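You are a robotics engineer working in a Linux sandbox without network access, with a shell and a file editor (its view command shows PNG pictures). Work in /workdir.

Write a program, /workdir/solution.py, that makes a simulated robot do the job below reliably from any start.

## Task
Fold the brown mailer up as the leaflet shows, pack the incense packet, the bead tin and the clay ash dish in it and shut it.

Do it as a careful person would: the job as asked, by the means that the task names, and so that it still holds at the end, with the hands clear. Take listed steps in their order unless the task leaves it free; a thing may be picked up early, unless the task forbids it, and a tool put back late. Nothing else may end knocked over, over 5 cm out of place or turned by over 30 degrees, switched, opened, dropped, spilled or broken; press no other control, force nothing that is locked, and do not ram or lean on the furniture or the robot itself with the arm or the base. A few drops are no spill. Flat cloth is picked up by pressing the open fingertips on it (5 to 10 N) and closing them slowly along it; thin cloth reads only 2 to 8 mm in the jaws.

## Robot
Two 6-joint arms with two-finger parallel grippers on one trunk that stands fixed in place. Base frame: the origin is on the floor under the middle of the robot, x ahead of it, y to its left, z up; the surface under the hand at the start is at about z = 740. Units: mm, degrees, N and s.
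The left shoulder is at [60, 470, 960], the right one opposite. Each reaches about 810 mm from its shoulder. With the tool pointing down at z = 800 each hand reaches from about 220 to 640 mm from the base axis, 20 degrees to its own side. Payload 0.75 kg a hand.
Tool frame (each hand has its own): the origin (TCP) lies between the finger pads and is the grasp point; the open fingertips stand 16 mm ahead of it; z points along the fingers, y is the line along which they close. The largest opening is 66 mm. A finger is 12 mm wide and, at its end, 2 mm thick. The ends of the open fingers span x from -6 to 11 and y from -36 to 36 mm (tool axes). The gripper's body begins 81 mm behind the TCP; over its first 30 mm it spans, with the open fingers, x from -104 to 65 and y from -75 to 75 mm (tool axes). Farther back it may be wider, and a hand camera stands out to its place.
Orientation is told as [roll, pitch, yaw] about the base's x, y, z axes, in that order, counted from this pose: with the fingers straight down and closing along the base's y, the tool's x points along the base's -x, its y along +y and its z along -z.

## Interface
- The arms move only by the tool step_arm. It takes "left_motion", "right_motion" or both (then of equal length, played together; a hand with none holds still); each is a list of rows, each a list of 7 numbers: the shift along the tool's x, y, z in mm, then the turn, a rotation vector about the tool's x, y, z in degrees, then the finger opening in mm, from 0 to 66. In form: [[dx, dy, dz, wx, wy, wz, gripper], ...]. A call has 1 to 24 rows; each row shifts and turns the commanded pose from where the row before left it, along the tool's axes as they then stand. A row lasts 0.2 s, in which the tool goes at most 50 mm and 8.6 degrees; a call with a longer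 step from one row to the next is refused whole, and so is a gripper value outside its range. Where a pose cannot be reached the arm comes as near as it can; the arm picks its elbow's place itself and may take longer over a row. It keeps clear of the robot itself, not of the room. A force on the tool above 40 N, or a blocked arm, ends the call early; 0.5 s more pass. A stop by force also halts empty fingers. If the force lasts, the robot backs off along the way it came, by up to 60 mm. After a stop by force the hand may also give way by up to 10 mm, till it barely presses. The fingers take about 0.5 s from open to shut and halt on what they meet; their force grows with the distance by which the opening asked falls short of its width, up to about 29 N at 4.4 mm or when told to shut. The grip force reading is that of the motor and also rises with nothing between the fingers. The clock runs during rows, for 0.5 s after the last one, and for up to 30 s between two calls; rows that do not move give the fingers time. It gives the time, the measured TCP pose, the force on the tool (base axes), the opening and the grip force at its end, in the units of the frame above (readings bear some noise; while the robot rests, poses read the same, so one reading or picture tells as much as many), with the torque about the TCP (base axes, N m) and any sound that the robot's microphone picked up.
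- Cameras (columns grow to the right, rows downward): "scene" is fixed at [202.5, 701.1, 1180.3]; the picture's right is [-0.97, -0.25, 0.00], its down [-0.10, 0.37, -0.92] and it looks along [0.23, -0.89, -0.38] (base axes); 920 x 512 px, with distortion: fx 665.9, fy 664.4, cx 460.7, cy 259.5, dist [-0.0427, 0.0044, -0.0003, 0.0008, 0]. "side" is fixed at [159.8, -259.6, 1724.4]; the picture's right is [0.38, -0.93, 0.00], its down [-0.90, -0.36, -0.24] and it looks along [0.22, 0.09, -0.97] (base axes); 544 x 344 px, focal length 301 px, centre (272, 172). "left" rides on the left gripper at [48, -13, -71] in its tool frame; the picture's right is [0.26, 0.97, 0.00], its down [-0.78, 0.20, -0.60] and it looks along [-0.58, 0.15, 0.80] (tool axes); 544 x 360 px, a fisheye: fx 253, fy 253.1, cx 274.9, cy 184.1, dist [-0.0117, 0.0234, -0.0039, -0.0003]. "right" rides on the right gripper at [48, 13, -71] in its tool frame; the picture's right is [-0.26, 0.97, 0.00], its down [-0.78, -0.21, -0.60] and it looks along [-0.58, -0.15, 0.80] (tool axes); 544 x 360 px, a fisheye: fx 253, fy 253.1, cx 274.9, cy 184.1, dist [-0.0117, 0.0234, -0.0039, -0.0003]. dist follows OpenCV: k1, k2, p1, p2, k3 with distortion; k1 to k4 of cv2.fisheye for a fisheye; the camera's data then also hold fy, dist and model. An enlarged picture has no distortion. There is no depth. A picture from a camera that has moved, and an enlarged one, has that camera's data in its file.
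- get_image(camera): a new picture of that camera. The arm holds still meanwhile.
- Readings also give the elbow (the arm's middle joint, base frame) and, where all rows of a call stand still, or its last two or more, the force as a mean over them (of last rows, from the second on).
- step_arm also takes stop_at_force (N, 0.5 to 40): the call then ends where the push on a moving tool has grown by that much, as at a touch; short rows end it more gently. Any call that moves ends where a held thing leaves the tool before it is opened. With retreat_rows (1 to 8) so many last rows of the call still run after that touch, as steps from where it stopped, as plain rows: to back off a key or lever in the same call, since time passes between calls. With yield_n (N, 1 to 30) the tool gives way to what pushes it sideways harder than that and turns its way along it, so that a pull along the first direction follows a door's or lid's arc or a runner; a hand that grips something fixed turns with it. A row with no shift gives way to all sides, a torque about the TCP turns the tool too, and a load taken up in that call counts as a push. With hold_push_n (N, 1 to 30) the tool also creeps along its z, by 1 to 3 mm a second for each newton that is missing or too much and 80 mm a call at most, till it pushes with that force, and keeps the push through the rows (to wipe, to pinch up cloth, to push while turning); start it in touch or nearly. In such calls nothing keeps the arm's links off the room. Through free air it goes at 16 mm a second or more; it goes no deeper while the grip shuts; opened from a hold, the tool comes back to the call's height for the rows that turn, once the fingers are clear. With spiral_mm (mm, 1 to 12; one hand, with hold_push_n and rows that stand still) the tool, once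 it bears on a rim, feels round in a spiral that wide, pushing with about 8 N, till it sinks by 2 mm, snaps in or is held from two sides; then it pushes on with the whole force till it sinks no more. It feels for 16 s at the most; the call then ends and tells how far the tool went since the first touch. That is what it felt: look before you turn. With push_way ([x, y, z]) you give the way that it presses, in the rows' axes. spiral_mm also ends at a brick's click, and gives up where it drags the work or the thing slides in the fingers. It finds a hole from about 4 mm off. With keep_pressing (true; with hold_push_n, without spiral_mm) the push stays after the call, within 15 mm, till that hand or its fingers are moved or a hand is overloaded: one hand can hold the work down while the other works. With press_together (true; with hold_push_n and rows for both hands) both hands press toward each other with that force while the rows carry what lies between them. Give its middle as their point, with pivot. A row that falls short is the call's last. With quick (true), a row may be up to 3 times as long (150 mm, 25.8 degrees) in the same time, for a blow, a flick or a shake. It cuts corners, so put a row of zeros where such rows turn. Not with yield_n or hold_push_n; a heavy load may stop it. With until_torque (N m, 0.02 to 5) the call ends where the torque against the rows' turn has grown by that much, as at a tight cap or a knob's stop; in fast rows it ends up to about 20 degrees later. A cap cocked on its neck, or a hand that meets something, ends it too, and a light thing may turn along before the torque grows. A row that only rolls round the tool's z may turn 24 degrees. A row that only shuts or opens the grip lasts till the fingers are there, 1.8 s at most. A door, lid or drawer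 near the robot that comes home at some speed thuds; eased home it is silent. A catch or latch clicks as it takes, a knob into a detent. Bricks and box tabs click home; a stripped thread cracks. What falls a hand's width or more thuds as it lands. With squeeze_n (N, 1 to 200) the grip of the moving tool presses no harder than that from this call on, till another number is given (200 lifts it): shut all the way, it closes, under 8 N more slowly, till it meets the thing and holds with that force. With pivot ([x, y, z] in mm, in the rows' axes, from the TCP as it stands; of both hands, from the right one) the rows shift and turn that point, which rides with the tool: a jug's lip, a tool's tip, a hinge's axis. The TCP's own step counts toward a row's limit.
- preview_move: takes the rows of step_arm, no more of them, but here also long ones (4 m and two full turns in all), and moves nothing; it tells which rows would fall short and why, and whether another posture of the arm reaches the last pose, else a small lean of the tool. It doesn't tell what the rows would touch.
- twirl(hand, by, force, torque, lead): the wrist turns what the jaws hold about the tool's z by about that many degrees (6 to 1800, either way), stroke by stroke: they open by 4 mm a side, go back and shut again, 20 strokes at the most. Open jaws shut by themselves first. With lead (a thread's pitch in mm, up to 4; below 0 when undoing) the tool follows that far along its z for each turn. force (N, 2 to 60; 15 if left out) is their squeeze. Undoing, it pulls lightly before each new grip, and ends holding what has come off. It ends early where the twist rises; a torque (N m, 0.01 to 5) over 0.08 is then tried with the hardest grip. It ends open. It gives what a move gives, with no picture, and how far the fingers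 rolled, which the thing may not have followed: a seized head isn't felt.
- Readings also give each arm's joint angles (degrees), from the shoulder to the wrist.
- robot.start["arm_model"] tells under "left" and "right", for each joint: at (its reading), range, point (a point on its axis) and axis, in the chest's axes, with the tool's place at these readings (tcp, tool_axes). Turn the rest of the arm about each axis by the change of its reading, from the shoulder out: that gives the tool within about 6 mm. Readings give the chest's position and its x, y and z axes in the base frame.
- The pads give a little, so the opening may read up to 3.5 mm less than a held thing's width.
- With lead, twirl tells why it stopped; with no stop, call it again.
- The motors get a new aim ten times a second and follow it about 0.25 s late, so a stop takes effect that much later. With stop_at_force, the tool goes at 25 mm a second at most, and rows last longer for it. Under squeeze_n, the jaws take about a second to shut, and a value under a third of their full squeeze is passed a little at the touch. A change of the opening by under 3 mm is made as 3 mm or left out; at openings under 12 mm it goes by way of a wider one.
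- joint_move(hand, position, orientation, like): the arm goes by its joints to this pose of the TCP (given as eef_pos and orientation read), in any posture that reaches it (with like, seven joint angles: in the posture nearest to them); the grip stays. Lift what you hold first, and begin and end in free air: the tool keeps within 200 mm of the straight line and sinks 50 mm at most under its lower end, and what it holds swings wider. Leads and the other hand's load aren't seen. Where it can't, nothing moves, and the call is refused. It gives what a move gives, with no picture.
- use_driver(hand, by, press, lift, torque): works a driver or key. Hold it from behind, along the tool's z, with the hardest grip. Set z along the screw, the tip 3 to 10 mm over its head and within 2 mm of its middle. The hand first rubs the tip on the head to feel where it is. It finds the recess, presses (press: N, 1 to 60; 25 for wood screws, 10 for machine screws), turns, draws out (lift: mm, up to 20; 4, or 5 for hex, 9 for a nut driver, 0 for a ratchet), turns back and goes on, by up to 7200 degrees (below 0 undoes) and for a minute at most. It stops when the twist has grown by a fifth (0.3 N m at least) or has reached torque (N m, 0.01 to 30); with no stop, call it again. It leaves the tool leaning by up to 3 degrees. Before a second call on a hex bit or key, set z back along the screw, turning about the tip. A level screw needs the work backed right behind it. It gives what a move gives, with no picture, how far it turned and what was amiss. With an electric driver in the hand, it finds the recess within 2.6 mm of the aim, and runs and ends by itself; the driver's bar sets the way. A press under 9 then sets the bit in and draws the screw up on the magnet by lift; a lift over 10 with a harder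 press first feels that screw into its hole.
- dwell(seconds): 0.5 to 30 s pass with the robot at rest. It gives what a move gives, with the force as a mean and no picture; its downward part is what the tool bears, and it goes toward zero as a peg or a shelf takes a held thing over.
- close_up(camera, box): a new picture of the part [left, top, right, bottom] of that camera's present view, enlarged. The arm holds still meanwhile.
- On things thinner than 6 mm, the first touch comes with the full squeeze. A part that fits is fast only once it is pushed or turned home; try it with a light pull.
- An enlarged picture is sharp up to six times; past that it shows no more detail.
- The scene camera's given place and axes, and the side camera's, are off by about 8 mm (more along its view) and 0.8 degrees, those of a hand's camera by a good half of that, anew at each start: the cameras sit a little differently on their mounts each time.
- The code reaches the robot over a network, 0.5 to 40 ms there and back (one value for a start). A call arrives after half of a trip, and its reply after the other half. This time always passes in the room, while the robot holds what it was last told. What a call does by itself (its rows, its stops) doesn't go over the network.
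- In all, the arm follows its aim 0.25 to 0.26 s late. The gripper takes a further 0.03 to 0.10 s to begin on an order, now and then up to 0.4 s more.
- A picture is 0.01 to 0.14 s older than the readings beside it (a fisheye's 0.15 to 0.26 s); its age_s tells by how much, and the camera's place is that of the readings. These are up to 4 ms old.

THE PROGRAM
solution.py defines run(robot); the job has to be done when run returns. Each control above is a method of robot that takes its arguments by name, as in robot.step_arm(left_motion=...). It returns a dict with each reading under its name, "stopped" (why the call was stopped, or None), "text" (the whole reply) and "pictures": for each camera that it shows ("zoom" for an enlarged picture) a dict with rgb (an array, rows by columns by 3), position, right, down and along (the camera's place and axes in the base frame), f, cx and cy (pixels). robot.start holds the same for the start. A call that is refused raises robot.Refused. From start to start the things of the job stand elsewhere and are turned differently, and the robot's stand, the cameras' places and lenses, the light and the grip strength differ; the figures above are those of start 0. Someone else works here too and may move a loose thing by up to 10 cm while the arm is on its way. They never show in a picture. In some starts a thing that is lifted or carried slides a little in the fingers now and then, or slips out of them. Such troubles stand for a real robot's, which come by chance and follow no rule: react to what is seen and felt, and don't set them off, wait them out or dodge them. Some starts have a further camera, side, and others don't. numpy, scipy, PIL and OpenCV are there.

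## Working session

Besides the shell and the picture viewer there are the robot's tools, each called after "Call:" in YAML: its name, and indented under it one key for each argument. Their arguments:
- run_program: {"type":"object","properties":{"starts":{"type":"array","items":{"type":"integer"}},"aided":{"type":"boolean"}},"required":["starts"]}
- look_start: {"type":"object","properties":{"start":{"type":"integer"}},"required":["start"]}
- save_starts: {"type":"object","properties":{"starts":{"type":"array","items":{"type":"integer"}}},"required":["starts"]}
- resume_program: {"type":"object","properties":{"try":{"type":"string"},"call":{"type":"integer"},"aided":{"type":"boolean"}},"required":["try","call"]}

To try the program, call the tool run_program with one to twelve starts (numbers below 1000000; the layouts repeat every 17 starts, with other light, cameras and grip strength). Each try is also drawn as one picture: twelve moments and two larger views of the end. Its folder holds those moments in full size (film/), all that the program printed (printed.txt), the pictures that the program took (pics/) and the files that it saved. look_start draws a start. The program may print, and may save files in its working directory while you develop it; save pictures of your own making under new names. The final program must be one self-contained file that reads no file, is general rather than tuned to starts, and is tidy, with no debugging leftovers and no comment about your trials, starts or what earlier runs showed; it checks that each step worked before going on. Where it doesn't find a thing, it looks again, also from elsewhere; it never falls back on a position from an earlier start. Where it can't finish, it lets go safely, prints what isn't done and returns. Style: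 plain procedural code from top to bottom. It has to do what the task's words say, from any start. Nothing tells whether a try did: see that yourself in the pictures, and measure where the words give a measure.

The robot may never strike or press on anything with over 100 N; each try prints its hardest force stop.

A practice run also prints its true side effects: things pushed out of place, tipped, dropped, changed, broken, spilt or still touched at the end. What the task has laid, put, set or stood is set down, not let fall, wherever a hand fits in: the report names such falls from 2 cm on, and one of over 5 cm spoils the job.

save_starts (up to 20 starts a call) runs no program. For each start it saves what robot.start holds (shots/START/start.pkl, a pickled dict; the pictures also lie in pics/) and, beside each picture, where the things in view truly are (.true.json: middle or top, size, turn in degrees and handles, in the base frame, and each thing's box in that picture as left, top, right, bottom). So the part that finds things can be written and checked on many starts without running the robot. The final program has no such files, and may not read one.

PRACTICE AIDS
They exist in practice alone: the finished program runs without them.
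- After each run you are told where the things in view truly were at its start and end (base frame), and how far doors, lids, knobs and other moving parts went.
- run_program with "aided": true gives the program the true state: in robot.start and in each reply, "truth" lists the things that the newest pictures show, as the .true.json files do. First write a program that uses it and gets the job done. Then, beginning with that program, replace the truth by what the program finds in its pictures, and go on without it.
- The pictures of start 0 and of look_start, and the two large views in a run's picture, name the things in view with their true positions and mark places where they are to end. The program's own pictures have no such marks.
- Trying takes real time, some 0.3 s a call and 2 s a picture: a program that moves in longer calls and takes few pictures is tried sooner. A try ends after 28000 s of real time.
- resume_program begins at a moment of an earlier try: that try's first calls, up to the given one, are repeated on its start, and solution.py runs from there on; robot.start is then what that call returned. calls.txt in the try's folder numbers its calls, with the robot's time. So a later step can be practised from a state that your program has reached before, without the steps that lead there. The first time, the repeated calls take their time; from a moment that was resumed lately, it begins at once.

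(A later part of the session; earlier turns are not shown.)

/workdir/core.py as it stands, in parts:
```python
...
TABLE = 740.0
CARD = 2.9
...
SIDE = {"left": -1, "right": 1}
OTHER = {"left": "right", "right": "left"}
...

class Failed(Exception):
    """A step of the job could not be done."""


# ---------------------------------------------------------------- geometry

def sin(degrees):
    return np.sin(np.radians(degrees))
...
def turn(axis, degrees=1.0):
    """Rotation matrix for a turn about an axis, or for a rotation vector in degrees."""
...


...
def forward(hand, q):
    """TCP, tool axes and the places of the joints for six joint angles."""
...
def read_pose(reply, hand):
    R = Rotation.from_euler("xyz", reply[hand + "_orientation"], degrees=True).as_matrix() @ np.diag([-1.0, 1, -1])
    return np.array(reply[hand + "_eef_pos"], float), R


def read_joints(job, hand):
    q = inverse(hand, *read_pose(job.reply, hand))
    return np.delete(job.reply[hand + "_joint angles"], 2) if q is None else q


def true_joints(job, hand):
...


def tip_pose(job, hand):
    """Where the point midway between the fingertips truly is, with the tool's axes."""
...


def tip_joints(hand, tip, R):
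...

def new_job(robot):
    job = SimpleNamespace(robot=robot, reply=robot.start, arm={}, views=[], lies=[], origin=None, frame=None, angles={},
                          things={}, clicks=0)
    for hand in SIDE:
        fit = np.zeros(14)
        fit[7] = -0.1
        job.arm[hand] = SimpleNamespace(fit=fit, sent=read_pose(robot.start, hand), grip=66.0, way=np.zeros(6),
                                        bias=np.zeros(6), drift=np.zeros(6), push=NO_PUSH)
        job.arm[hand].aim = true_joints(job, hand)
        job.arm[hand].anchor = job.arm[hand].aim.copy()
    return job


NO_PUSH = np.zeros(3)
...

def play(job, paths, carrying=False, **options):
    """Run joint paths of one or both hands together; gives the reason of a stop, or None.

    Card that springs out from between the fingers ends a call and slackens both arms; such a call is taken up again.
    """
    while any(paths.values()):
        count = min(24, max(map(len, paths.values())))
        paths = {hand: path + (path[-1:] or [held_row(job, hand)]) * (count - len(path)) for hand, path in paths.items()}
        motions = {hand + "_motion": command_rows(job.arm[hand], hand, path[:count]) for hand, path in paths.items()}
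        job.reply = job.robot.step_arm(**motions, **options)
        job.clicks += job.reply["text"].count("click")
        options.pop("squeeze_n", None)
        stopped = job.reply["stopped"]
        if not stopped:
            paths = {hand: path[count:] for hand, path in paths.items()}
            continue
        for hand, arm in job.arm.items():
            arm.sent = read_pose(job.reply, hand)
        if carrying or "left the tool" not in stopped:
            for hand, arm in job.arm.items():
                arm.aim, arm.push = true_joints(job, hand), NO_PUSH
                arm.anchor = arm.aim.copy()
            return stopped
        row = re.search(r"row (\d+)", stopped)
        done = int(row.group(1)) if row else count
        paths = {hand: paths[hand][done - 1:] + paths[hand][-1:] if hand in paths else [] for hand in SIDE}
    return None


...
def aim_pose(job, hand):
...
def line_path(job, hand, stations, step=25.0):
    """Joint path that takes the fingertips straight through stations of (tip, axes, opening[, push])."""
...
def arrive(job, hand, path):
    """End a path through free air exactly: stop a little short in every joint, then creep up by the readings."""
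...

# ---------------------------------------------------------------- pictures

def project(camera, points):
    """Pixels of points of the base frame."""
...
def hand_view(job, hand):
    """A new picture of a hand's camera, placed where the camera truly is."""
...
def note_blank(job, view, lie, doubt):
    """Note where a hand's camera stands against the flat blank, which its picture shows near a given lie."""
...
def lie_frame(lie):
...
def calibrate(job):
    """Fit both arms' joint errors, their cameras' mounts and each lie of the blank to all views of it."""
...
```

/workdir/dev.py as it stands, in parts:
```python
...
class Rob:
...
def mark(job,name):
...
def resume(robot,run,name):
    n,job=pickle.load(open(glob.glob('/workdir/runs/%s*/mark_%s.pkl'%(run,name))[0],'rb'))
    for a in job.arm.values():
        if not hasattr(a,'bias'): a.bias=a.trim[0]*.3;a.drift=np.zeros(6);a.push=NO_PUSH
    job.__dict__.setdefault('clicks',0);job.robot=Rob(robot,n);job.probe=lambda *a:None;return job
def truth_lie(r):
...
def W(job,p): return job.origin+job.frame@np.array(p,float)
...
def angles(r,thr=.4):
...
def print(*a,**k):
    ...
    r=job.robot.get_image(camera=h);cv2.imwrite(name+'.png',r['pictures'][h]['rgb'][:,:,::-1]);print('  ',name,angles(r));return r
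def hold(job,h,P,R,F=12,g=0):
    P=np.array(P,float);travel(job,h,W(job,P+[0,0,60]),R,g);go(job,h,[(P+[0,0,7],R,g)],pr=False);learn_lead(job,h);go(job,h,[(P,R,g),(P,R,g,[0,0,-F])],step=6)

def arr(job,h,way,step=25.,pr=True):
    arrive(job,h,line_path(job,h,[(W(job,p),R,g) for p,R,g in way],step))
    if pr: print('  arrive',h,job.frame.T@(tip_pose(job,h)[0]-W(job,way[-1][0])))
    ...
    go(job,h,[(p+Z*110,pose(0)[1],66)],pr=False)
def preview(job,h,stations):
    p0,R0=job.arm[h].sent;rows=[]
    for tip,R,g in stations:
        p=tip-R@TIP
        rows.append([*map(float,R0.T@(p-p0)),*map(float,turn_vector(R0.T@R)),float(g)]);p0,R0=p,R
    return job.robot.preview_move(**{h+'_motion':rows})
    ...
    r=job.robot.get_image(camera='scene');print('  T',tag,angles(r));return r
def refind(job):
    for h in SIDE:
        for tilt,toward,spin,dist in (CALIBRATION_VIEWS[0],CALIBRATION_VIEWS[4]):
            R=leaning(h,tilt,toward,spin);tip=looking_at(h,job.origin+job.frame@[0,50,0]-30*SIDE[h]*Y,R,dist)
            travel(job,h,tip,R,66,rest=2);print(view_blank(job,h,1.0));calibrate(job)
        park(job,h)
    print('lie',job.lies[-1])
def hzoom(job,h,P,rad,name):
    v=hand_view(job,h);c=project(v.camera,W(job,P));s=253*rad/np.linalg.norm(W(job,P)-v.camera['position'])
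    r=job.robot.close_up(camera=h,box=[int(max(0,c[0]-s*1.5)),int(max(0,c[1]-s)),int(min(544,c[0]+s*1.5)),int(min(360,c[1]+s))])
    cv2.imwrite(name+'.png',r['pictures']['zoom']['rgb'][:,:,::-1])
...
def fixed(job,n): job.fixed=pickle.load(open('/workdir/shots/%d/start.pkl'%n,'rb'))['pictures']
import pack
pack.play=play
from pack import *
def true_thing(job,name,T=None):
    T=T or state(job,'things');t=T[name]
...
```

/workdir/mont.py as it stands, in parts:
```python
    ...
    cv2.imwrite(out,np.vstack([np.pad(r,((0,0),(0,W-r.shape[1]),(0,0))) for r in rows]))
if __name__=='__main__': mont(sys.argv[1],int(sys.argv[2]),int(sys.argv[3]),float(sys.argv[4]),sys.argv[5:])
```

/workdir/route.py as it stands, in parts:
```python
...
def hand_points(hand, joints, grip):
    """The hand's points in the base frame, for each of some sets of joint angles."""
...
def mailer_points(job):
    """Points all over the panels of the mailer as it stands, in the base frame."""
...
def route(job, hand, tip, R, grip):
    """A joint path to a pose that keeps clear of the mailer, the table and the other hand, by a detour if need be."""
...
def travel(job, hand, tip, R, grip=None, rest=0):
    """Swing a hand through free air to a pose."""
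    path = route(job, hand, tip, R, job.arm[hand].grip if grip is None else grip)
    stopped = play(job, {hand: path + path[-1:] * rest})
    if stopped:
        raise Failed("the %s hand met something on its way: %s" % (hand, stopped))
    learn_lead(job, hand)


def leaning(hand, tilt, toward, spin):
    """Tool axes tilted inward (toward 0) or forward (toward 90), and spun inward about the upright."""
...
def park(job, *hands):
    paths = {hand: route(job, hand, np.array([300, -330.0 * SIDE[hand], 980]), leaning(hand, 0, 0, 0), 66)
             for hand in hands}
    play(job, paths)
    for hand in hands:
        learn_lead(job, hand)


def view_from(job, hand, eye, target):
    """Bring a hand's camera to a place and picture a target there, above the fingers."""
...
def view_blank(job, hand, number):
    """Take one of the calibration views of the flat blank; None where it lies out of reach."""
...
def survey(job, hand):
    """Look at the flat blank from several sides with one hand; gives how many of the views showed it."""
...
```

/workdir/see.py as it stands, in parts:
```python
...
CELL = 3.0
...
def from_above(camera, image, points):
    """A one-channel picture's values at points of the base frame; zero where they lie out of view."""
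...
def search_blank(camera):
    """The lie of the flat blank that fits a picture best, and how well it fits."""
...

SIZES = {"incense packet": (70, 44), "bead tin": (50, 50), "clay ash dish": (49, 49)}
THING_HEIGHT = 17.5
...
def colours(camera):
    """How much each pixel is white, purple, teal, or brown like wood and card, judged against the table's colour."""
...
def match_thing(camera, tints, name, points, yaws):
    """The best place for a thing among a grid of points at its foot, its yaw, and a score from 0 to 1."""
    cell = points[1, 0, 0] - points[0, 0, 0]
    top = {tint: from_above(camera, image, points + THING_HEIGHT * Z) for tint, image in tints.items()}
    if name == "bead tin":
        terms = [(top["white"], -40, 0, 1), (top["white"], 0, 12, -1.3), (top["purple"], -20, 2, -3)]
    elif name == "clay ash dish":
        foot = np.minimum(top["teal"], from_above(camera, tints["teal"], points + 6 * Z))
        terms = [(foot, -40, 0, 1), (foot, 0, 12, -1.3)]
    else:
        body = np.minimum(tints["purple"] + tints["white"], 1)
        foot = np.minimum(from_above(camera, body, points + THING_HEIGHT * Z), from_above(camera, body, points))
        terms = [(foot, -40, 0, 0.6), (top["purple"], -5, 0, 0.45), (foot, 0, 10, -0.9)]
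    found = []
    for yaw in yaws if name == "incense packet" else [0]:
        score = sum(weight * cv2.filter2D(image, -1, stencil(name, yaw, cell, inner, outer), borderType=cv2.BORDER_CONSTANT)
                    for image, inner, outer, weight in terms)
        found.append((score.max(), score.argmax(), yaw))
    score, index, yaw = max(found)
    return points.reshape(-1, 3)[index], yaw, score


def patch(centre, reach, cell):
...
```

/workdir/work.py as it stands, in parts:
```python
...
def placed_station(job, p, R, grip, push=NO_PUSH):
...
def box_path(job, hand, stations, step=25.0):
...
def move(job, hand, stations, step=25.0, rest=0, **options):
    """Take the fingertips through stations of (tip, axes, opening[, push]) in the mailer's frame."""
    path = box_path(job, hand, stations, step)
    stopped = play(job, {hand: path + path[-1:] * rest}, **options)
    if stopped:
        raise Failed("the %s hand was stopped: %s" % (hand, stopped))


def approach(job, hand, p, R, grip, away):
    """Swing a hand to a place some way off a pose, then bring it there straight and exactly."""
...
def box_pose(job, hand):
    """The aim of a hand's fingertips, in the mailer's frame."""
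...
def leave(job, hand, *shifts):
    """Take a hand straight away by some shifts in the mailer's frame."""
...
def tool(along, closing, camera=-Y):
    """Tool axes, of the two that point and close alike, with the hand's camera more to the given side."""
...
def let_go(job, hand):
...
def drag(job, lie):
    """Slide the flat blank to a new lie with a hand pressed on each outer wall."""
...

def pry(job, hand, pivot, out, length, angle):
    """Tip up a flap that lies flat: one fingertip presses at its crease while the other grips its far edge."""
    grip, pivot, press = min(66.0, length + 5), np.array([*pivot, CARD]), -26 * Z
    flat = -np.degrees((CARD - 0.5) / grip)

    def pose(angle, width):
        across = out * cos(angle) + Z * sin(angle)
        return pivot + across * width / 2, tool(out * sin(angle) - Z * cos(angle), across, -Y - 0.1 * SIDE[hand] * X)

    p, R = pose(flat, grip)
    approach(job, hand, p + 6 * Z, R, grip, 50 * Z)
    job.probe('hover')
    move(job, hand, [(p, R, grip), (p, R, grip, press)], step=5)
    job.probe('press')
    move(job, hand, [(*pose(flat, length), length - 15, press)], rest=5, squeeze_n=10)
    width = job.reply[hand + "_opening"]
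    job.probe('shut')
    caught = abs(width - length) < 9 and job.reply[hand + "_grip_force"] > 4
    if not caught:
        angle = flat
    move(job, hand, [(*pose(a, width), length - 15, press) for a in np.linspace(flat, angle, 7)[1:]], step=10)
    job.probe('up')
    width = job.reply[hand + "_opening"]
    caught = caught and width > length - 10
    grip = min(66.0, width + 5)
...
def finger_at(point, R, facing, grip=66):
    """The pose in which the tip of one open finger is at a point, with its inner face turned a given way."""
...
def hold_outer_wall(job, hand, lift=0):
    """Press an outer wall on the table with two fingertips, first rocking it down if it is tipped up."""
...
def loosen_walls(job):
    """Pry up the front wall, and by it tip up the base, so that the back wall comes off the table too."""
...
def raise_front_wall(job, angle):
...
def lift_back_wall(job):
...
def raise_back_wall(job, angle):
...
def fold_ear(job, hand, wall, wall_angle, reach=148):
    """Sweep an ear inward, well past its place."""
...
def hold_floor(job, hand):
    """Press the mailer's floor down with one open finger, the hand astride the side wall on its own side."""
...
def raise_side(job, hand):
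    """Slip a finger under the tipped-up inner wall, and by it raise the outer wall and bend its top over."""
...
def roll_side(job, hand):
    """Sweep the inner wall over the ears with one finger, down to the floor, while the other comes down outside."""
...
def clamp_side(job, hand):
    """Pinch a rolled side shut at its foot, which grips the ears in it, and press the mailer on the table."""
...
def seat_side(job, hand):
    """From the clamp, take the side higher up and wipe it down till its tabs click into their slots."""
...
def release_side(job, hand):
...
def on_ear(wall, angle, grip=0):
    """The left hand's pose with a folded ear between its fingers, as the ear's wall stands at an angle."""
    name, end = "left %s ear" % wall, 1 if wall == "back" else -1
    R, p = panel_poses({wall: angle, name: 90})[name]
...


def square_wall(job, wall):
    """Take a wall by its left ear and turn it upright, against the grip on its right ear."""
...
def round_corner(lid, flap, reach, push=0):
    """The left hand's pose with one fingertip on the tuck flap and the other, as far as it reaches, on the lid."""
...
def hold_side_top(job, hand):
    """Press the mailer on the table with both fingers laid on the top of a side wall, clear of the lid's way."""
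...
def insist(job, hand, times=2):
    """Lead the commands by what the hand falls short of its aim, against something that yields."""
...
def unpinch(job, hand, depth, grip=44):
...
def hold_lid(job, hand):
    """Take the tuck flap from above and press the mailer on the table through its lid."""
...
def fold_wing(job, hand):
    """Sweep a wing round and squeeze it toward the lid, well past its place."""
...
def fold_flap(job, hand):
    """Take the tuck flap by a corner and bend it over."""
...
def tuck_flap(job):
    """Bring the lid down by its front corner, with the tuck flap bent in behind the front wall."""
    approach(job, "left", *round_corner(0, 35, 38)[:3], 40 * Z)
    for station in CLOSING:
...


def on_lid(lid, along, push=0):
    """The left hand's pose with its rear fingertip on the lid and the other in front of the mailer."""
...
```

```bash
cd /workdir && python3 - <<'E'
s=open('core.py').read()
s=s.replace('''class Failed(Exception):
    """A step of the job could not be done."""
''','''class Failed(Exception):
    """A step of the job could not be done."""


class Slipped(Failed):
    """The thing that was being carried has left the fingers."""
''')
s=s.replace("def play(job, paths, carrying=False, **options):","def play(job, paths, **options):")
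s=s.replace('''        if carrying or "left the tool" not in stopped:
            for hand, arm in job.arm.items():
                arm.aim, arm.push = true_joints(job, hand), NO_PUSH
                arm.anchor = arm.aim.copy()
            return stopped
''','''        if job.carrying or "left the tool" not in stopped:
            for hand, arm in job.arm.items():
                arm.aim, arm.push = true_joints(job, hand), NO_PUSH
                arm.anchor = arm.aim.copy()
            raise (Slipped if "left the tool" in stopped else Failed)("a move was stopped: " + stopped)
''')
s=s.replace('''            paths = {hand: path[count:] for hand, path in paths.items()}
            continue
''','''            paths = {hand: path[count:] for hand, path in paths.items()}
            for hand, arm in job.arm.items():
                if hand + " hand out of reach" in job.reply["text"]:
                    arm.sent = read_pose(job.reply, hand)
            continue
''')
s=s.replace('''for hand in SIDE}
    return None
''','''for hand in SIDE}
''')
s=s.replace('"""Run joint paths of one or both hands together; gives the reason of a stop, or None.','"""Run joint paths of one or both hands together.')
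s=s.replace("things={}, clicks=0)","things={}, table_views=[], carrying=False, clicks=0)")
open('core.py','w').write(s)
s=open('route.py').read()
s=s.replace('''    stopped = play(job, {hand: path + path[-1:] * rest})
    if stopped:
        raise Failed("the %s hand met something on its way: %s" % (hand, stopped))
''','''    play(job, {hand: path + path[-1:] * rest})
''')
s=s.replace('''route(job, hand, np.array([300, -330.0 * SIDE[hand], 980]), leaning(hand, 0, 0, 0), 66)''','''route(job, hand, np.array([300, -300.0 * SIDE[hand], 980]), leaning(hand, 0, 0, 0), 66)''')
open('route.py','w').write(s)
s=open('work.py').read()
s=s.replace('''    stopped = play(job, {hand: path + path[-1:] * rest}, **options)
    if stopped:
        raise Failed("the %s hand was stopped: %s" % (hand, stopped))
''','''    play(job, {hand: path + path[-1:] * rest}, **options)
''')
s=s.replace('approach(job, "left", *round_corner(0, 35, 38)[:3], 40 * Z)','approach(job, "left", *round_corner(0, 35, 38)[:3], 30 * Z)')
open('work.py','w').write(s)
s=open('see.py').read()
s=s.replace('''        body = np.minimum(tints["purple"] + tints["white"], 1)
''','''        body = cv2.morphologyEx(np.maximum(tints["purple"], tints["white"]), cv2.MORPH_CLOSE, np.ones((5, 5), np.uint8))
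''')
s=s.replace('''(top["purple"], -20, 2, -3)]''','''(top["purple"], -20, 2, -3),
                 (top["teal"], -20, 8, -2)]''')
open('see.py','w').write(s)
E
cat > pack.py <<'E'
from work import *

# ---------------------------------------------------------------- finding and carrying the things

TABLE_VIEWS = [((255, 230, 340), (410, 310)), ((400, 130, 340), (440, 330)), ((400, 300, 300), (570, 300)),
               ((330, 300, 330), (330, 470)), ((420, 190, 330), (600, 120)), ((400, 220, 340), (330, 60))]
GRIP_HEIGHT = 11.5


def find_things(job, names, hands=tuple(SIDE)):
    """Look over the table from one place after another till the named things have been seen."""
    best = {}
    for eye, target in TABLE_VIEWS:
        for hand in hands:
            mirror = np.array([1, -SIDE[hand], 1])
            camera = view_from(job, hand, mirror * eye + TABLE * Z, mirror * [*target, TABLE]).camera
            job.table_views.append(camera)
            for thing in (spot_thing(camera, name, MAP) for name in names):
                if thing.score > (best[thing.name].score if thing.name in best else 0.62):
                    best[thing.name] = thing
        if len(best) == len(names):
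            job.things.update(best)
            return
    raise Failed("could not find the " + " and the ".join(set(names) - set(best)))


def in_mailer_frame(job, points):
    return (points - job.origin) @ job.frame


def hand_for(job, thing):
    return "left" if thing.place[1] > 20 else "right"


def gripping(place, R, grip):
    """The pose in which the pads lie on either side of a low thing that stands at a place."""
    return place + GRIP_HEIGHT * Z + 7 * R[:, 2], R, grip


def packing_axes(lean, tilt=0.0):
    """Tool axes in the mailer's frame: closing from side to side, leaning away from the standing lid."""
    return turn(Y, tilt) @ turn(X, lean) @ tool(-Z, X, Y)


def grip_axes(job, hand, thing, lean):
    """Of the ways to grip a thing across its width, one that suits the arm and keeps the hand off what is around."""
    mailer = cKDTree(mailer_points(job))

    def strain(R):
        joints = [tip_joints(hand, gripping(thing.place + up * Z, R, 0)[0], R) for up in (0, 85)]
        if any(q is None for q in joints):
            return 1e6
        points = hand_points(hand, joints, 66).reshape(-1, 3)
        low = points[points[:, 2] < TABLE + 145]
        return (1000 * (not all(map(comfortable, joints))) + abs(joints[0][5] + 60) / 12
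                + (-SIDE[hand] * (low[:, 1] - thing.place[1])).max() / 2 + max(low[:, 0].max() - 630, 0)
                + 3 * max(175 - points[:, 0].min(), 0) + max(55 - joints[1][2], 0)
                + 10 * max(22 - mailer.query(low[low[:, 2] > TABLE + 25])[0].min(), 0))

    yaws = thing.yaw + np.array([90, 270]) if thing.name == "incense packet" else np.arange(0, 360, 15)
    return min((turn(Z, yaw) @ packing_axes(lean) for yaw in yaws), key=strain)


def pick(job, name, lean):
    """Pick a thing up from the table, after a last look at it from just above; gives the hand that holds it."""
    for _ in range(8):
        thing = job.things[name]
        hand = hand_for(job, thing)
        R = grip_axes(job, hand, thing, lean)
        p = gripping(thing.place, R, 66)[0]
        if np.linalg.norm(aim_pose(job, hand)[0] - p) > 70:
            travel(job, hand, p + 95 * Z, R, 66)
        travel(job, hand, p + 42 * Z, R, 66, rest=2)
        seen = spot_thing(hand_view(job, hand).camera, name, patch(thing.place, 170, CELL))
        job.probe(("seen", seen))
        if seen.score < 0.5:
            travel(job, hand, p + 95 * Z, R)
            find_things(job, [name], (hand, OTHER[hand]))
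            continue
        job.things[name], twist = seen, (seen.yaw - thing.yaw + 90) % 180 - 90
        if np.linalg.norm(seen.place - thing.place) > 12 or abs(twist) > 10:
            continue
        R = turn(Z, twist) @ R
        p, grip = gripping(seen.place, R, 66)[0], seen.width + 14
        arrive(job, hand, line_path(job, hand, [(p + 26 * Z, R, grip), (p + 2 * Z, R, grip)], 12))
        if tip_pose(job, hand)[0][2] < p[2] + 7:
            play(job, {hand: line_path(job, hand, [(p, R, grip)] + [(p, R, 0)] * 6)}, squeeze_n=18)
            job.probe("shut")
            if abs(job.reply[hand + "_opening"] + 1.5 - seen.width) < 4:
                job.carrying = True
                play(job, {hand: line_path(job, hand, [(p + 20 * Z, R, 0), (p + 40 * Z, R, 0)], 14)})
                return hand
        play(job, {hand: line_path(job, hand, [(p, R, 66)] * 3 + [(p + 42 * Z, R, 66)])}, squeeze_n=200)
    raise Failed("could not get hold of the " + name)


def set_down(job, hand, p, R, grip):
    """Lower the carried thing the last bit, till it stands, and open the fingers."""
    play(job, {hand: line_path(job, hand, [(p, R, 0), (p, R, 0, -4 * Z)], 5)})
    job.probe("set")
    job.carrying = False
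    play(job, {hand: line_path(job, hand, [(p, R, grip, -2 * Z), (p, R, grip), (p, R, grip)])}, squeeze_n=200)


def handle(job, name, lean, deliver):
    """Pick a thing up and deliver it; where it slips out on the way, find it and begin again."""
    for _ in range(5):
        try:
            return deliver(pick(job, name, lean))
        except Slipped:
            job.carrying = False
            for hand in SIDE:
                p, R = aim_pose(job, hand)
                play(job, {hand: line_path(job, hand, [(p + max(TABLE + 100 - p[2], 0) * Z, R, job.arm[hand].grip)])},
                     squeeze_n=200)
            hand = hand_for(job, job.things[name])
            find_things(job, [name], (hand, OTHER[hand]))
    raise Failed("the %s keeps slipping out" % name)


# ---------------------------------------------------------------- room to work

def work_area(lie):
    """Points of the table that the blank covers at a lie, or over which the hands work low down."""
    grid = patch(np.zeros(3), 350, 10.0).reshape(-1, 3)
    x, y = np.abs(grid[:, 0]), grid[:, 1]
    origin, frame = lie_frame(lie)
    return origin + grid[(x <= 240) & (np.abs(y) <= 110) | (np.abs(y + 10) <= 30) | (x <= 140) & (y > 0) & (y < 290)] @ frame.T


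def swept_area(job, lie):
    """Points of the table over which the flat blank slides on its way to a lie."""
    points = in_mailer_frame(job, mailer_points(job))
    return np.concatenate([origin + points @ frame.T for origin, frame in map(lie_frame, np.linspace(job.lies[-1], lie, 24))])


def radius(name):
    return np.hypot(*SIZES[name]) / 2 if name == "incense packet" else 25


def free_place(job, thing, lie, needed):
    """The nearest place beside the lid's lie where the table is bare and out of the way."""
    origin, frame = lie_frame(lie)
    side, reach = SIDE[hand_for(job, thing)], radius(thing.name) + 12
    places = [origin + frame @ [side * x, y, 0] for x in range(180, 301, 10) for y in range(70, 211, 10)]
    others = [other for other in job.things.values() if other is not thing]
    bare = [(camera, colours(camera)["brown"]) for camera in job.table_views]
    for place in sorted(places, key=lambda place: np.linalg.norm(place - thing.place)):
        around = patch(place, reach, 6.0).reshape(-1, 3)
        around = around[(np.linalg.norm(around - place, axis=1) < reach)
                        & (np.linalg.norm(around - thing.place, axis=1) > radius(thing.name) + 15)]
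        if needed.query(place)[0] > reach + 3 \
                and all(np.linalg.norm(place - other.place) > reach + radius(other.name) + 12 for other in others) \
                and np.max([from_above(camera, brown, around) for camera, brown in bare], 0).min(initial=1) > 0.3:
            return place
    raise Failed("there is no room to put the %s aside" % thing.name)


def put_aside(job, name, place):
    def deliver(hand):
        p, R = aim_pose(job, hand)
        travel(job, hand, gripping(place + 40 * Z, R, 0)[0], R, 0)
        p = gripping(place, R, 0)[0]
        arrive(job, hand, line_path(job, hand, [(p + 4 * Z, R, 0)], 14))
        set_down(job, hand, p, R, SIZES[name][1] + 14)
        play(job, {hand: line_path(job, hand, [(p + 95 * Z, R, job.arm[hand].grip)])})
        job.things[name].place = place

    handle(job, name, 0, deliver)


def make_room(job, lie, needed):
    """Put aside the things that lie on some needed points of the table."""
    for name in SIZES:
        thing = job.things[name]
        if cKDTree(needed).query(thing.place)[0] < radius(name) + 6:
            put_aside(job, name, free_place(job, thing, lie, cKDTree(np.r_[needed, work_area(lie)])))


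# ---------------------------------------------------------------- packing

def put_in(job, hand, name, x, y, lean):
    """Set the carried thing on the mailer's floor; at an end, where the hand does not fit, shove it the last part."""
    R, grip, s = packing_axes(lean), SIZES[name][1] + 7, np.sign(x)
    p, back = gripping(np.array([np.clip(x, -12, 12), y, CARD]), R, 0)[0], R[:, 2] / R[2, 2]
    here, R_here = aim_pose(job, hand)
    play(job, {hand: line_path(job, hand, [(here + 50 * Z, R_here, 0)])})
    travel(job, hand, *placed_station(job, p + 85 * back + 12 * Z, R, 0)[:3])
    job.probe("over")
    arrive(job, hand, box_path(job, hand, [(p + 70 * back, R, 0), (p + 5 * back, R, 0)], 16))
    set_down(job, hand, *placed_station(job, p, R, grip)[:3])
    if abs(x) > 12:
        near, way = p - s * grip / 2 * X + 2 * Z, (x - p[0] + 3.5 * s) * X
        stations = [finger_at(near + share * way, packing_axes(lean, -s * tilt), s * X, min(grip, most))
                    for share, tilt, most in ((0.15, 6, 66), (0.5, 14, 66), (0.8, 21, 52), (1, 25, 46), (0.88, 25, 46))]
        move(job, hand, stations[:-1], step=8)
        insist(job, hand)
        job.probe("shoved")
        move(job, hand, stations[-1:])
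    p, R = box_pose(job, hand)
    leave(job, hand, -95 * R[:, 2])


PACKING = [("incense packet", -50, 5, 17), ("bead tin", 50, 22, 27), ("clay ash dish", 8, -15, 5)]
E
cat > steps.py <<'E'
from pack import *


def look(job, tag, *hands):
    raise NotImplementedError


def get_bearings(job):
    """Find the flat blank, and on it calibrate both arms."""
    job.lies = [search_blank(job.robot.start["pictures"]["scene"])[0]]
    job.origin, job.frame = lie_frame(job.lies[0])
    park(job, *SIDE)
    for hand in SIDE:
        job.probe(('survey', survey(job, hand)))
    calibrate(job)


def refind(job):
    for hand in SIDE:
        for number in (0, 4):
            view = view_blank(job, hand, number)
            if view and note_blank(job, view, job.lies[-1], 1.0):
                calibrate(job)
        park(job, hand)


def lay_out(job):
    find_things(job, list(SIZES))
    job.probe(('things', job.things))
    x, y, _ = job.lies[-1]
    lie = np.array([np.clip(x, 355, 370), np.clip(y, 30, 50), -90])
    make_room(job, lie, swept_area(job, lie))
    drag(job, lie)
    refind(job)
    make_room(job, job.lies[-1], work_area(job.lies[-1]))


def close_lid(job):
    for station in ((71, 184, 1), (78, 188, 2), (84, 192, 3), (90, 195, 4), (90, 195, 10)):
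        move(job, "left", [on_lid(*station)], step=7, rest=1)
        insist(job, "left", 0)
    job.robot.dwell(seconds=10)


def both(part, angle):
    return {hand + " " + part: angle for hand in SIDE}


def raise_walls(job):
    loosen_walls(job)
    job.angles.update(front=33, back=30, **both("inner", 14))
    look(job, 'loose', "left")
    raise_front_wall(job, 20)
    job.angles.update(front=88)
    lift_back_wall(job)
    job.angles.update(back=58)
    look(job, 'lifted', "left")
    raise_back_wall(job, 58)
    job.angles.update(back=87)
    look(job, 'walls', "left")


def fold_ears(job):
    for wall in ("front", "back"):
        fold_ear(job, "left", wall, 86)
        job.angles["left %s ear" % wall] = 86
    look(job, 'lears', "left")
    hold_outer_wall(job, "left")
    let_go(job, "right")
    look(job, 'swap', "right")
    for wall in ("front", "back"):
        fold_ear(job, "right", wall, 86)
        job.angles["right %s ear" % wall] = 86
    look(job, 'ears', "right")


def roll_sides(job):
    hold_floor(job, "right")
    let_go(job, "left")
    look(job, 'floor', "left")
    for wall in ("front", "back"):
        square_wall(job, wall)
    leave(job, "left", -120 * X)
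    look(job, 'squared', "left")
    for hand in SIDE:
        raise_side(job, hand)
        job.angles.update({hand + " outer": 45, hand + " top": 25})
        look(job, hand + 'raised', hand)
        roll_side(job, hand)
        clamp_side(job, hand)
        seat_side(job, hand)
        job.angles.update({hand + " outer": 90, hand + " top": 82, hand + " inner": 98})
        if hand == "left":
            let_go(job, "right")
            leave(job, "right", 40 * Z)
            look(job, 'lseated', "right")
    for hand in SIDE:
        release_side(job, hand)
    look(job, 'box', *SIDE)


def pack_things(job):
    for name, x, y, lean in PACKING:
        park(job, *SIDE)
        handle(job, name, lean, lambda hand: put_in(job, hand, name, x, y, lean))
        look(job, name.split()[-1], *SIDE)


def fold_wings(job):
    for hand in SIDE:
        park(job, *SIDE)
        hold_lid(job, OTHER[hand])
        look(job, hand + 'held', hand)
        fold_wing(job, hand)
        job.angles[hand + " wing"] = 92
        unpinch(job, OTHER[hand], 60)
        look(job, hand + 'wing', *SIDE)


def shut(job):
    park(job, *SIDE)
    hold_side_top(job, "right")
    look(job, 'top', "left")
    fold_flap(job, "left")
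    job.angles.update(flap=53)
    look(job, 'flap', "left")
    tuck_flap(job)
    close_lid(job)
    job.angles.update(flap=88, lid=91)
    let_go(job, "right")
    let_go(job, "left")
    look(job, 'shut', *SIDE)
    park(job, *SIDE)
E
python3 - <<'E'
s=open('/workdir/dev.py').read()
a=s.index('def hold(job');b=s.index('def arr(job')
s=s[:a]+s[b:]
a=s.index('def pry(job');b=s.index('def preview(')
s=s[:a]+s[b:]
a=s.index('def refind(job');b=s.index('def hzoom(')
s=s[:a]+s[b:]
s=s.replace('''import pack
pack.play=play
from pack import *
''','''import pack,steps,route as route_module
route_module=__import__('sys').modules['route']
pack.play=steps.play=route_module.play=play
from steps import *
''')
s=s.replace("job.__dict__.setdefault('clicks',0);","job.__dict__.setdefault('clicks',0);job.__dict__.setdefault('carrying',False);job.__dict__.setdefault('angles',{});")
s+='''
LONG={'front':'front wall','back':'back wall','lid':'lid','flap':'tuck flap'}
for h in SIDE: LONG.update({h+' outer':h+' outer wall',h+' top':h+' wall top',h+' inner':h+' inner wall',h+' wing':h+' lid wing',h+' front ear':h+' front ear',h+' back ear':h+' back ear'})
def gather(job,T,zooms=((0,-54,40),(0,54,40),(0,54,170))):
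    pic=job.fixed['scene']
    for P in zooms:
        P=W(job,P);c=project(pic,P);s=pic['f']*40/((P-pic['position'])@pic['along'])
        try:
            for t in job.robot.close_up(camera='scene',box=[int(c[0]-s*1.8),int(c[1]-s),int(c[0]+s*1.8),int(c[1]+s)])['truth']: T[t['name']]=t
        except job.robot.Refused: pass
def true_angles(T): return {k:T['brown mailer '+v]['now'] for k,v in LONG.items() if 'brown mailer '+v in T}
def brief(a): return ' '.join('%s=%.0f'%(k if ' ' not in k else ''.join(w[0] for w in k.split()),v) for k,v in a.items() if abs(v)>2.5)
EYES=[((90,-130,280),(0,10,40)),((210,-55,240),(0,0,40))]
def collect(job,tag,*hands):
    T={};cams=[]
    def note(kind,h,c):
        cams.append((kind,h,c,{k:(true_joints(job,k),job.reply[k+'_opening']) for k in SIDE}))
        for t in job.robot.last['truth']: T[t['name']]=t
    for h in SIDE:
        if h not in hands: note('hold',h,hand_view(job,h).camera)
    for h in hands:
        for k,(e,t) in enumerate(EYES):
            m=np.array([SIDE[h],1,1]);note('view%d'%k,h,view_from(job,h,W(job,m*e),W(job,m*t)).camera)
        if len(hands)>1: park(job,h)
    pic=job.fixed['scene'];P=W(job,(0,20,70));c=project(pic,P);s=pic['f']*170/((P-pic['position'])@pic['along'])
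    box=[int(max(0,c[0]-s*1.5)),int(max(0,c[1]-s)),int(min(920,c[0]+s*1.5)),int(min(512,c[1]+s))]
    note('scene',None,job.robot.close_up(camera='scene',box=box)['pictures']['zoom'])
    gather(job,T,((0,-54,40),(0,54,170)))
    m=T['brown mailer'];true=np.array([*m['centre'][:2],m['yaw']],float);A=true_angles(T)
    pickle.dump(dict(tag=tag,cams=cams,prior=job.lies[-1],prior_angles=dict(job.angles),true=true+job.off,angles=A,tilt=m['tilt'],T=T),open('look_%03d_%s.pkl'%(job.robot.n,tag),'wb'))
    print('[%d t%.0f]'%(job.robot.n,job.reply['time']),tag,'moved',true+job.off-job.lies[-1],'tilt',m['tilt'],brief(A))
    job.lies[-1]=true+job.off;job.origin,job.frame=lie_frame(job.lies[-1])
    if tag in('packet','tin','dish','shut'): things(job,T)
    job.T=T
    if m['tilt']>15: raise Failed('tilted')
def set_off(job):
    T={};job.off=np.zeros(3)
    for t in job.robot.get_image(camera='scene')['truth']: T[t['name']]=t
    m=T['brown mailer'];job.off=job.lies[-1]-[*m['centre'][:2],m['yaw']];print('lie',job.lies[-1],'off',job.off,'yaw0',job.lies[0])
def quiet_probe(job):
    def pr(t):
        if isinstance(t,tuple):
            if t[0]=='seen':
                th=t[1];T={x['name']:x for x in job.robot.last['truth']}
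                print('   seen',th.name,th.place[:2],'%.2f'%th.score,*(['err',th.place[:2]-T[th.name]['centre'][:2],'%.0f'%((th.yaw-T[th.name]['yaw']+90)%180-90)] if th.name in T else []))
            elif t[0]=='things': print('   ',[(k,v.place[:2],round(float(v.score),2)) for k,v in t[1].items()])
            else: print('   ',*t)
    job.probe=pr
'''
open('/workdir/dev.py','w').write(s)
E
cat > solution.py <<'E'
import sys; sys.path.insert(0,'/workdir')
from dev import *
def run(robot):
    robot=Rob(robot);job=new_job(robot);job.fixed=robot.start['pictures'];quiet_probe(job);steps.look=collect
    get_bearings(job);set_off(job);mark(job,'cal')
    lay_out(job);set_off(job);mark(job,'drag')
    for f in (raise_walls,fold_ears,roll_sides,pack_things,fold_wings,shut):
        f(job);mark(job,f.__name__)
E
cat > mock.py <<'E'
import sys,inspect,core,work,pack,steps
from steps import *
np.set_printoptions(precision=0,suppress=True,linewidth=220)
LOG=[]
def reply(job):
    r={'text':'','stopped':None}
    for h,a in job.arm.items():
        p,R,_=forward(h,a.aim);r[h+'_eef_pos']=p;r[h+'_orientation']=Rotation.from_matrix(R@np.diag([-1.,1,-1])).as_euler('xyz',degrees=True)
        r[h+'_opening']=a.grip if a.grip>0 else 2.5;r[h+'_grip_force']=8;r[h+'_joint angles']=np.insert(a.aim,2,0)
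    return r
def play(job,paths,**k):
    fr=inspect.stack(0)[1:];st=[f.function for f in fr if f.function[0]!='<' and f.function!='run'][::-1]
    for h,path in paths.items():
        if st[-1] in('travel','park'):
            o=job.arm[OTHER[h]];T=cKDTree(np.r_[mailer_points(job),hand_points(OTHER[h],[o.aim],o.grip)[0]])
            c=[T.query(P)[0].min() for P in hand_points(h,[job.arm[h].aim]+[r[0] for r in path],max(path[-1][1],job.arm[h].grip))]
            if min(c)<20 or len(path)>32: print('  ','/'.join(st),h,'rows',len(path),'room %.0f  ends %.0f %.0f'%(min(c),c[0],c[-1]))
        for q,g,push in path:
            a=job.arm[h];a.aim,a.grip,a.push=q,g,push;LOG.append(('/'.join(st[:3]),h,q,g))
    job.reply=reply(job);job.clicks+=1
    for h in SIDE:
        if 'pry' in st: job.reply[h+'_opening']=58
        if 'pick' in st: job.reply[h+'_opening']=[f.frame.f_locals['thing'].width for f in fr if f.function=='pick'][0]-1.5
for m in('core','work','pack','steps','route'): sys.modules[m].play=play
def new(lie,things):
    LOG.clear()
    job=SimpleNamespace(arm={h:SimpleNamespace(fit=np.zeros(14),grip=66.,push=NO_PUSH,bias=np.zeros(6),drift=np.zeros(6),aim=tip_joints(h,np.array([300,-330.*SIDE[h],980]),leaning(h,0,0,0))) for h in SIDE},
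        clicks=0,probe=lambda *a:None,robot=SimpleNamespace(dwell=lambda **k:None),lies=[np.array(lie,float)],angles={},carrying=False,table_views=[None],
        things={n:SimpleNamespace(name=n,place=np.array([*t[:2],TABLE]),yaw=t[2],width=SIZES[n][1],score=1) for n,t in zip(SIZES,things)})
    job.reply=reply(job);job.origin,job.frame=lie_frame(lie)
    for m in('pack','route'): sys.modules[m].hand_view=lambda *a:SimpleNamespace(camera=None)
    pack.spot_thing=lambda c,n,p:job.things[n]
    pack.colours=lambda c:{'brown':None};pack.from_above=lambda c,b,P:np.ones(len(P))
    def look(job,tag,*hands):
        for h in hands:
            for e,t in [((90,-130,280),(0,10,40)),((210,-55,240),(0,0,40))]:
                m=np.array([SIDE[h],1,1]);view_from(job,h,job.origin+job.frame@(m*e),job.origin+job.frame@(m*t))
            if len(hands)>1: park(job,h)
    steps.look=look
    return job
LAY={0:((348,-112,-73),(291,-353,-23),(506,200),(519,-359),-505),1:((376,-113,-66),(413,-413,-134),(515,221),(558,-275),-505),2:((361,95,-79),(426,-223,-178),(434,375),(540,-129),-355),
3:((313,-116,-90),(515,-301,11),(448,181),(577,-416),-505),4:((373,-67,-77),(321,-357,145),(567,291),(567,-237),-405),5:((373,-81,-129),(365,-324,22),(345,230),(496,-353),-455),
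6:((374,-122,-125),(333,-414,148),(441,177),(485,-408),-505),7:((368,-8,-124),(346,-419,144),(280,260),(388,-319),-505),8:((361,-25,-110),(405,-299,-31),(547,171),(541,-300),-455),
9:((321,-183,-74),(480,-411,-39),(422,132),(571,-312),-555),10:((380,-95,-115),(451,-367,167),(572,183),(429,-290),-455),11:((357,-81,-72),(496,-391,-144),(443,259),(268,-304),-505),
12:((357,-145,-97),(308,-463,-121),(405,168),(497,-410),-555),13:((334,12,-72),(500,-375,-170),(446,296),(586,-210),-455),14:((366,60,-110),(389,-274,97),(435,346),(466,-223),-355),
15:((342,-92,-92),(436,-360,11),(267,169),(425,-445),-555),16:((379,-41,-128),(375,-304,80),(403,263),(266,-305),-455)}
def layout(n):
    m,p,t,d,k=LAY[n];return new(m,[p,(*t,0),(*d,0)]),k
def kit_room(k):
    worst=(999,)
    for st,h,q,g in LOG:
        if h=='right':
            P=hand_points(h,[q],g)[0]
            for lo,hi in(((330,k-85,0),(570,k+25,772)),((348,k-11,0),(552,k+11,806)),((360,k-73,0),(555,k-43,872))):
                d=np.linalg.norm(np.maximum(np.maximum(lo-P,P-hi),0),axis=1).min();worst=min(worst,(round(d),st))
    return worst
if __name__=='__main__':
    job,k=layout(int(sys.argv[1]));job.lies=[np.array([360,30,-90.])];job.origin,job.frame=lie_frame(job.lies[0])
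    for f in (raise_walls,fold_ears,roll_sides,pack_things,fold_wings,shut): f(job)
E
time python3 mock.py 4
```

```text
   fold_ears/fold_ear/approach/travel left rows 10 room 20  ends 72 20
   fold_ears/fold_ear/approach/travel left rows 5 room 18  ends 40 18
   fold_ears/fold_ear/approach/travel right rows 11 room 20  ends 72 20
   fold_ears/fold_ear/approach/travel right rows 5 room 18  ends 40 18
   roll_sides/hold_floor/approach/travel right rows 13 room 18  ends 72 18
   roll_sides/square_wall/approach/travel left rows 1 room 17  ends 34 17
   roll_sides/look/view_from/travel left rows 22 room 19  ends 30 19
   roll_sides/look/view_from/travel left rows 9 room 19  ends 19 72
   pack_things/look/view_from/travel left rows 9 room 19  ends 20 72
   pack_things/look/view_from/travel left rows 9 room 2  ends 162 2
   pack_things/look/view_from/travel left rows 9 room 2  ends 2 37
real	0m7.027s
user	0m7.078s
sys	0m0.076s
```

```bash
cd /workdir && python3 - <<'E'
s=open('dev.py').read()
s=s.replace("    for h in SIDE:\n        if h not in hands: note(","    if len(hands)>1: park(job,*hands)\n    for h in SIDE:\n        if h not in hands: note(")
open('dev.py','w').write(s)
s=open('mock.py').read()
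s=s.replace("    def look(job,tag,*hands):\n","    def look(job,tag,*hands):\n        if len(hands)>1: park(job,*hands)\n")
open('mock.py','w').write(s)
E
cat > t1.py <<'E'
import mock
from mock import *
steps.find_things=steps.refind=lambda *a:None
for n in range(17):
    job,k=layout(n);old={a:t.place.copy() for a,t in job.things.items()}
    try:
        lay_out(job);a=kit_room(k);Q1=list(LOG);LOG.clear()
        mv=[(a_[:6],old[a_][:2],t.place[:2]) for a_,t in job.things.items() if np.any(old[a_]!=t.place)]
        job.angles=dict(front=88,back=88,**both('outer',90),**both('top',82),**both('inner',98),**both('front ear',90),**both('back ear',90))
        steps.look=lambda *a:None
        pack_things(job);Q=np.array([q for _,_,q,_ in Q1+LOG])
        print(n,mv,a,kit_room(k),'q2',Q[:,1].max().round(),'q3',Q[:,2].min().round(),Q[:,2].max().round(),'q4',np.abs(Q[:,3]).max().round(),'q5',Q[:,4].min().round(),'q6',np.abs(Q[:,5]).max().round())
    except Failed as e: print(n,'FAILED',e)
E
time python3 t1.py
```

```text
0 [('incens', array([ 291., -353.]), array([ 435., -270.])), ('bead t', array([506., 200.]), array([515., 220.]))] (79, 'lay_out/make_room/put_aside') (79, 'pack_things/handle/pick') q2 62.0 q3 47.0 140.0 q4 103.0 q5 9.0 q6 121.0
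   pack_things/handle/pick/travel left rows 15 room 17  ends 191 17
   pack_things/handle/pick/travel left rows 4 room 16  ends 17 16
   pack_things/handle/put_in/travel left rows 19 room 17  ends 17 54
1 [] (129, 'lay_out/drag/hold_down') (30, 'pack_things/handle/pick') q2 60.0 q3 51.0 130.0 q4 112.0 q5 5.0 q6 123.0
2 [('incens', array([ 426., -223.]), array([ 441., -250.]))] (33, 'lay_out/make_room/put_aside') (26, 'pack_things/handle/pick') q2 64.0 q3 42.0 136.0 q4 97.0 q5 14.0 q6 153.0
3 [('bead t', array([448., 181.]), array([515., 220.]))] (111, 'lay_out/drag/hold_down') (16, 'pack_things/handle/pick') q2 62.0 q3 47.0 138.0 q4 85.0 q5 17.0 q6 166.0
4 [('incens', array([ 321., -357.]), array([ 450., -270.]))] (6, 'lay_out/make_room/put_aside') (66, 'pack_things/handle/pick') q2 60.0 q3 51.0 136.0 q4 89.0 q5 16.0 q6 123.0
5 [('incens', array([ 365., -324.]), array([ 450., -270.])), ('bead t', array([345., 230.]), array([440., 320.]))] (52, 'lay_out/make_room/put_aside') (46, 'pack_things/handle/pick') q2 71.0 q3 32.0 145.0 q4 180.0 q5 1.0 q6 123.0
   pack_things/handle/put_in/travel right rows 33 room 27  ends 265 45
   pack_things/handle/pick/travel left rows 4 room 18  ends 32 18
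6 [('bead t', array([441., 177.]), array([530., 220.]))] (122, 'lay_out/drag/hold_down') (5, 'pack_things/handle/pick') q2 77.0 q3 21.0 150.0 q4 159.0 q5 4.0 q6 123.0
7 [('bead t', array([280., 260.]), array([438., 320.])), ('clay a', array([ 388., -319.]), array([ 438., -270.]))] (114, 'lay_out/make_room/put_aside') (20, 'pack_things/handle/pick') q2 60.0 q3 51.0 142.0 q4 180.0 q5 1.0 q6 122.0
8 [('incens', array([ 405., -299.]), array([ 441., -270.])), ('bead t', array([547., 171.]), array([551., 220.]))] (74, 'lay_out/make_room/put_aside') (93, 'pack_things/handle/pick') q2 60.0 q3 44.0 134.0 q4 124.0 q5 14.0 q6 122.0
9 [('bead t', array([422., 132.]), array([515., 220.]))] (102, 'lay_out/drag/hold_down') (76, 'pack_things/handle/pick') q2 62.0 q3 47.0 130.0 q4 101.0 q5 9.0 q6 121.0
10 [('bead t', array([572., 183.]), array([570., 220.]))] (98, 'lay_out/drag/hold_down') (17, 'pack_things/handle/pick') q2 64.0 q3 35.0 142.0 q4 129.0 q5 11.0 q6 136.0
11 [('bead t', array([443., 259.]), array([447., 320.]))] (154, 'lay_out/drag/hold_down') (47, 'pack_things/handle/pick') q2 58.0 q3 50.0 136.0 q4 105.0 q5 10.0 q6 117.0
12 [('bead t', array([405., 168.]), array([517., 220.]))] (131, 'lay_out/drag/hold_down') (36, 'pack_things/handle/pick') q2 63.0 q3 46.0 137.0 q4 88.0 q5 17.0 q6 122.0
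13 [('bead t', array([446., 296.]), array([445., 320.]))] (191, 'lay_out/drag/hold_down') (10, 'pack_things/handle/pick') q2 61.0 q3 43.0 135.0 q4 129.0 q5 14.0 q6 121.0
14 [('incens', array([ 389., -274.]), array([ 556., -250.]))] (25, 'lay_out/make_room/put_aside') (66, 'pack_things/handle/pick') q2 65.0 q3 40.0 119.0 q4 105.0 q5 10.0 q6 121.0
15 [('bead t', array([267., 169.]), array([425., 320.]))] (182, 'lay_out/drag/hold_down') (46, 'pack_things/handle/pick') q2 58.0 q3 54.0 132.0 q4 82.0 q5 17.0 q6 120.0
16 [('incens', array([ 375., -304.]), array([ 450., -270.])), ('bead t', array([403., 263.]), array([440., 320.]))] (80, 'lay_out/make_room/put_aside') (107, 'pack_things/handle/pick') q2 64.0 q3 47.0 138.0 q4 180.0 q5 2.0 q6 134.0
real	0m36.491s
user	0m36.638s
sys	0m0.048s
```

```bash
cd /workdir && sed -i 's/("incense packet", -50, 5, 17)/("incense packet", -50, -1, 13)/' pack.py && cat > t1.py <<'E'
import mock
from mock import *
steps.find_things=steps.refind=lambda *a:None
ga=pack.grip_axes
def g2(job,h,th,lean):
    R=ga(job,h,th,lean);print('    ',th.name[:6],th.place[:2],lean,'dummy dir %.0f'%np.degrees(np.arctan2(-R[1,0],-R[0,0])),tip_joints(h,gripping(th.place,R,0)[0],R));return R
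pack.grip_axes=g2
for n in map(int,sys.argv[1:]):
    job,k=layout(n);old={a:t.place.copy() for a,t in job.things.items()}
    try:
        lay_out(job);a=kit_room(k);Q1=list(LOG);LOG.clear()
        job.angles=dict(front=88,back=88,**both('outer',90),**both('top',82),**both('inner',98),**both('front ear',90),**both('back ear',90))
        steps.look=lambda *a:None
        pack_things(job);L=Q1+LOG;Q=np.array([q for _,_,q,_ in L])
        print(n,a,kit_room(k),'q2',Q[:,1].max().round(),'q3',Q[:,2].min().round(),Q[:,2].max().round(),'q4',np.abs(Q[:,3]).max().round(),'q5',Q[:,4].min().round(),L[Q[:,4].argmin()],'q6',np.abs(Q[:,5]).max().round())
    except Failed as e: print(n,'FAILED',e)
E
python3 t1.py 1 3 4 5 6 10 13
```

```text
     incens [ 413. -413.] 13 dummy dir 46 [ 13.  31. 109.  -9.  51. -26.]
     bead t [515. 221.] 27 dummy dir -105 [ 39.  57.  61. -25.  76. -57.]
   pack_things/handle/pick/travel left rows 15 room 17  ends 191 17
   pack_things/handle/pick/travel left rows 4 room 16  ends 17 16
   pack_things/handle/put_in/travel left rows 19 room 17  ends 17 54
     clay a [ 558. -275.] 5 dummy dir 90 [ 23.  53.  64.  -5.  65. -64.]
1 (129, 'lay_out/drag/hold_down') (28, 'pack_things/handle/pick') q2 61.0 q3 49.0 130.0 q4 112.0 q5 5.0 ('lay_out/drag/hold_down', 'left', array([ 58.,  38., 104.,  56.,   5.,  28.]), 0) q6 123.0
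     bead t [448. 181.] 0 dummy dir -90 [ 37.  42.  85.  -0.  53. -53.]
     incens [ 515. -301.] 13 dummy dir -169 [  21.   36.   99.   -4.   32. -166.]
     bead t [515. 220.] 27 dummy dir -90 [ 37.  62.  49. -21.  86. -48.]
     clay a [ 577. -416.] 5 dummy dir 150 [   7.   45.   79.   -4.   52. -140.]
3 (111, 'lay_out/drag/hold_down') (16, 'pack_things/handle/pick') q2 62.0 q3 47.0 138.0 q4 85.0 q5 17.0 ('pack_things/handle/put_in', 'left', array([ 61.,  42.,  93., -49.,  17., -68.]), 46) q6 168.0
     incens [ 321. -357.] 0 dummy dir 145 [  24.   18.  136.    0.   27. -121.]
     incens [ 450. -270.] 13 dummy dir 145 [ 33.  34. 104. -19.  39. -97.]
     bead t [567. 291.] 27 dummy dir -105 [ 30.  58.  59. -27.  73. -65.]
     clay a [ 567. -237.] 5 dummy dir 135 [  27.   55.   60.   -5.   64. -106.]
4 (6, 'lay_out/make_room/put_aside') (64, 'pack_things/handle/pick') q2 61.0 q3 49.0 136.0 q4 89.0 q5 16.0 ('lay_out/drag/hold_down', 'left', array([ 49.,  36., 110.,  81.,  16., -14.]), 0) q6 123.0
     bead t [345. 230.] 0 dummy dir -90 [ 40.  28. 115.  -0.  37. -50.]
     incens [ 365. -324.] 0 dummy dir 22 [ 26.  24. 123.   0.  33.   4.]
     incens [ 450. -270.] 13 dummy dir 22 [27. 43. 84.  1. 66.  4.]
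     bead t [440. 320.] 27 dummy dir -75 [ 31.  43.  88. -20.  69. -33.]
     clay a [ 496. -353.] 5 dummy dir 90 [ 18.  38.  93.  -6.  50. -68.]
5 (52, 'lay_out/make_room/put_aside') (46, 'pack_things/handle/pick') q2 71.0 q3 32.0 145.0 q4 180.0 q5 1.0 ('lay_out/drag/hold_down', 'right', array([ 51.,   1., 145., 169.,   1., -79.]), 0) q6 123.0
     bead t [441. 177.] 0 dummy dir -90 [ 38.  42.  86.  -0.  52. -52.]
     incens [ 333. -414.] 13 dummy dir -32 [  5.  22. 128.  12.  41.  27.]
   pack_things/handle/put_in/travel right rows 33 room 26  ends 263 38
     bead t [530. 220.] 27 dummy dir -105 [ 38.  60.  55. -25.  78. -59.]
   pack_things/handle/pick/travel left rows 4 room 18  ends 32 18
     clay a [ 485. -408.] 5 dummy dir 60 [ 10.  36.  97.  -5.  50. -46.]
6 (122, 'lay_out/drag/hold_down') (9, 'pack_things/handle/pick') q2 77.0 q3 21.0 150.0 q4 159.0 q5 4.0 ('lay_out/drag/let_go', 'right', array([ 48.,  27., 119., 108.,   4., -24.]), 0) q6 123.0
     bead t [572. 183.] 0 dummy dir -150 [  30.   64.   41.   -0.   75. -120.]
     incens [ 451. -367.] 13 dummy dir 167 [  18.   27.  118.  -16.   25. -134.]
     bead t [570. 220.] 27 dummy dir -120 [ 36.  62.  51. -28.  73. -74.]
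     clay a [ 429. -290.] 5 dummy dir 90 [ 29.  33. 103.  -6.  46. -57.]
10 (98, 'lay_out/drag/hold_down') (16, 'pack_things/handle/pick') q2 64.0 q3 35.0 142.0 q4 129.0 q5 11.0 ('lay_out/drag/let_go', 'right', array([ 45.,  32., 116.,  96.,  11., -23.]), 0) q6 141.0
     bead t [446. 296.] 0 dummy dir -90 [ 25.  34. 102.  -0.  44. -65.]
     incens [ 500. -375.] 13 dummy dir 10 [12. 45. 80.  0. 68.  2.]
     bead t [445. 320.] 27 dummy dir -75 [ 31.  44.  87. -20.  70. -34.]
     clay a [ 586. -210.] 5 dummy dir 150 [  28.   61.   48.   -5.   69. -120.]
13 (191, 'lay_out/drag/hold_down') (9, 'pack_things/handle/pick') q2 61.0 q3 43.0 135.0 q4 129.0 q5 14.0 ('lay_out/drag/hold_down', 'left', array([ 47.,  12., 135.,  87.,  14., -18.]), 0) q6 121.0
```

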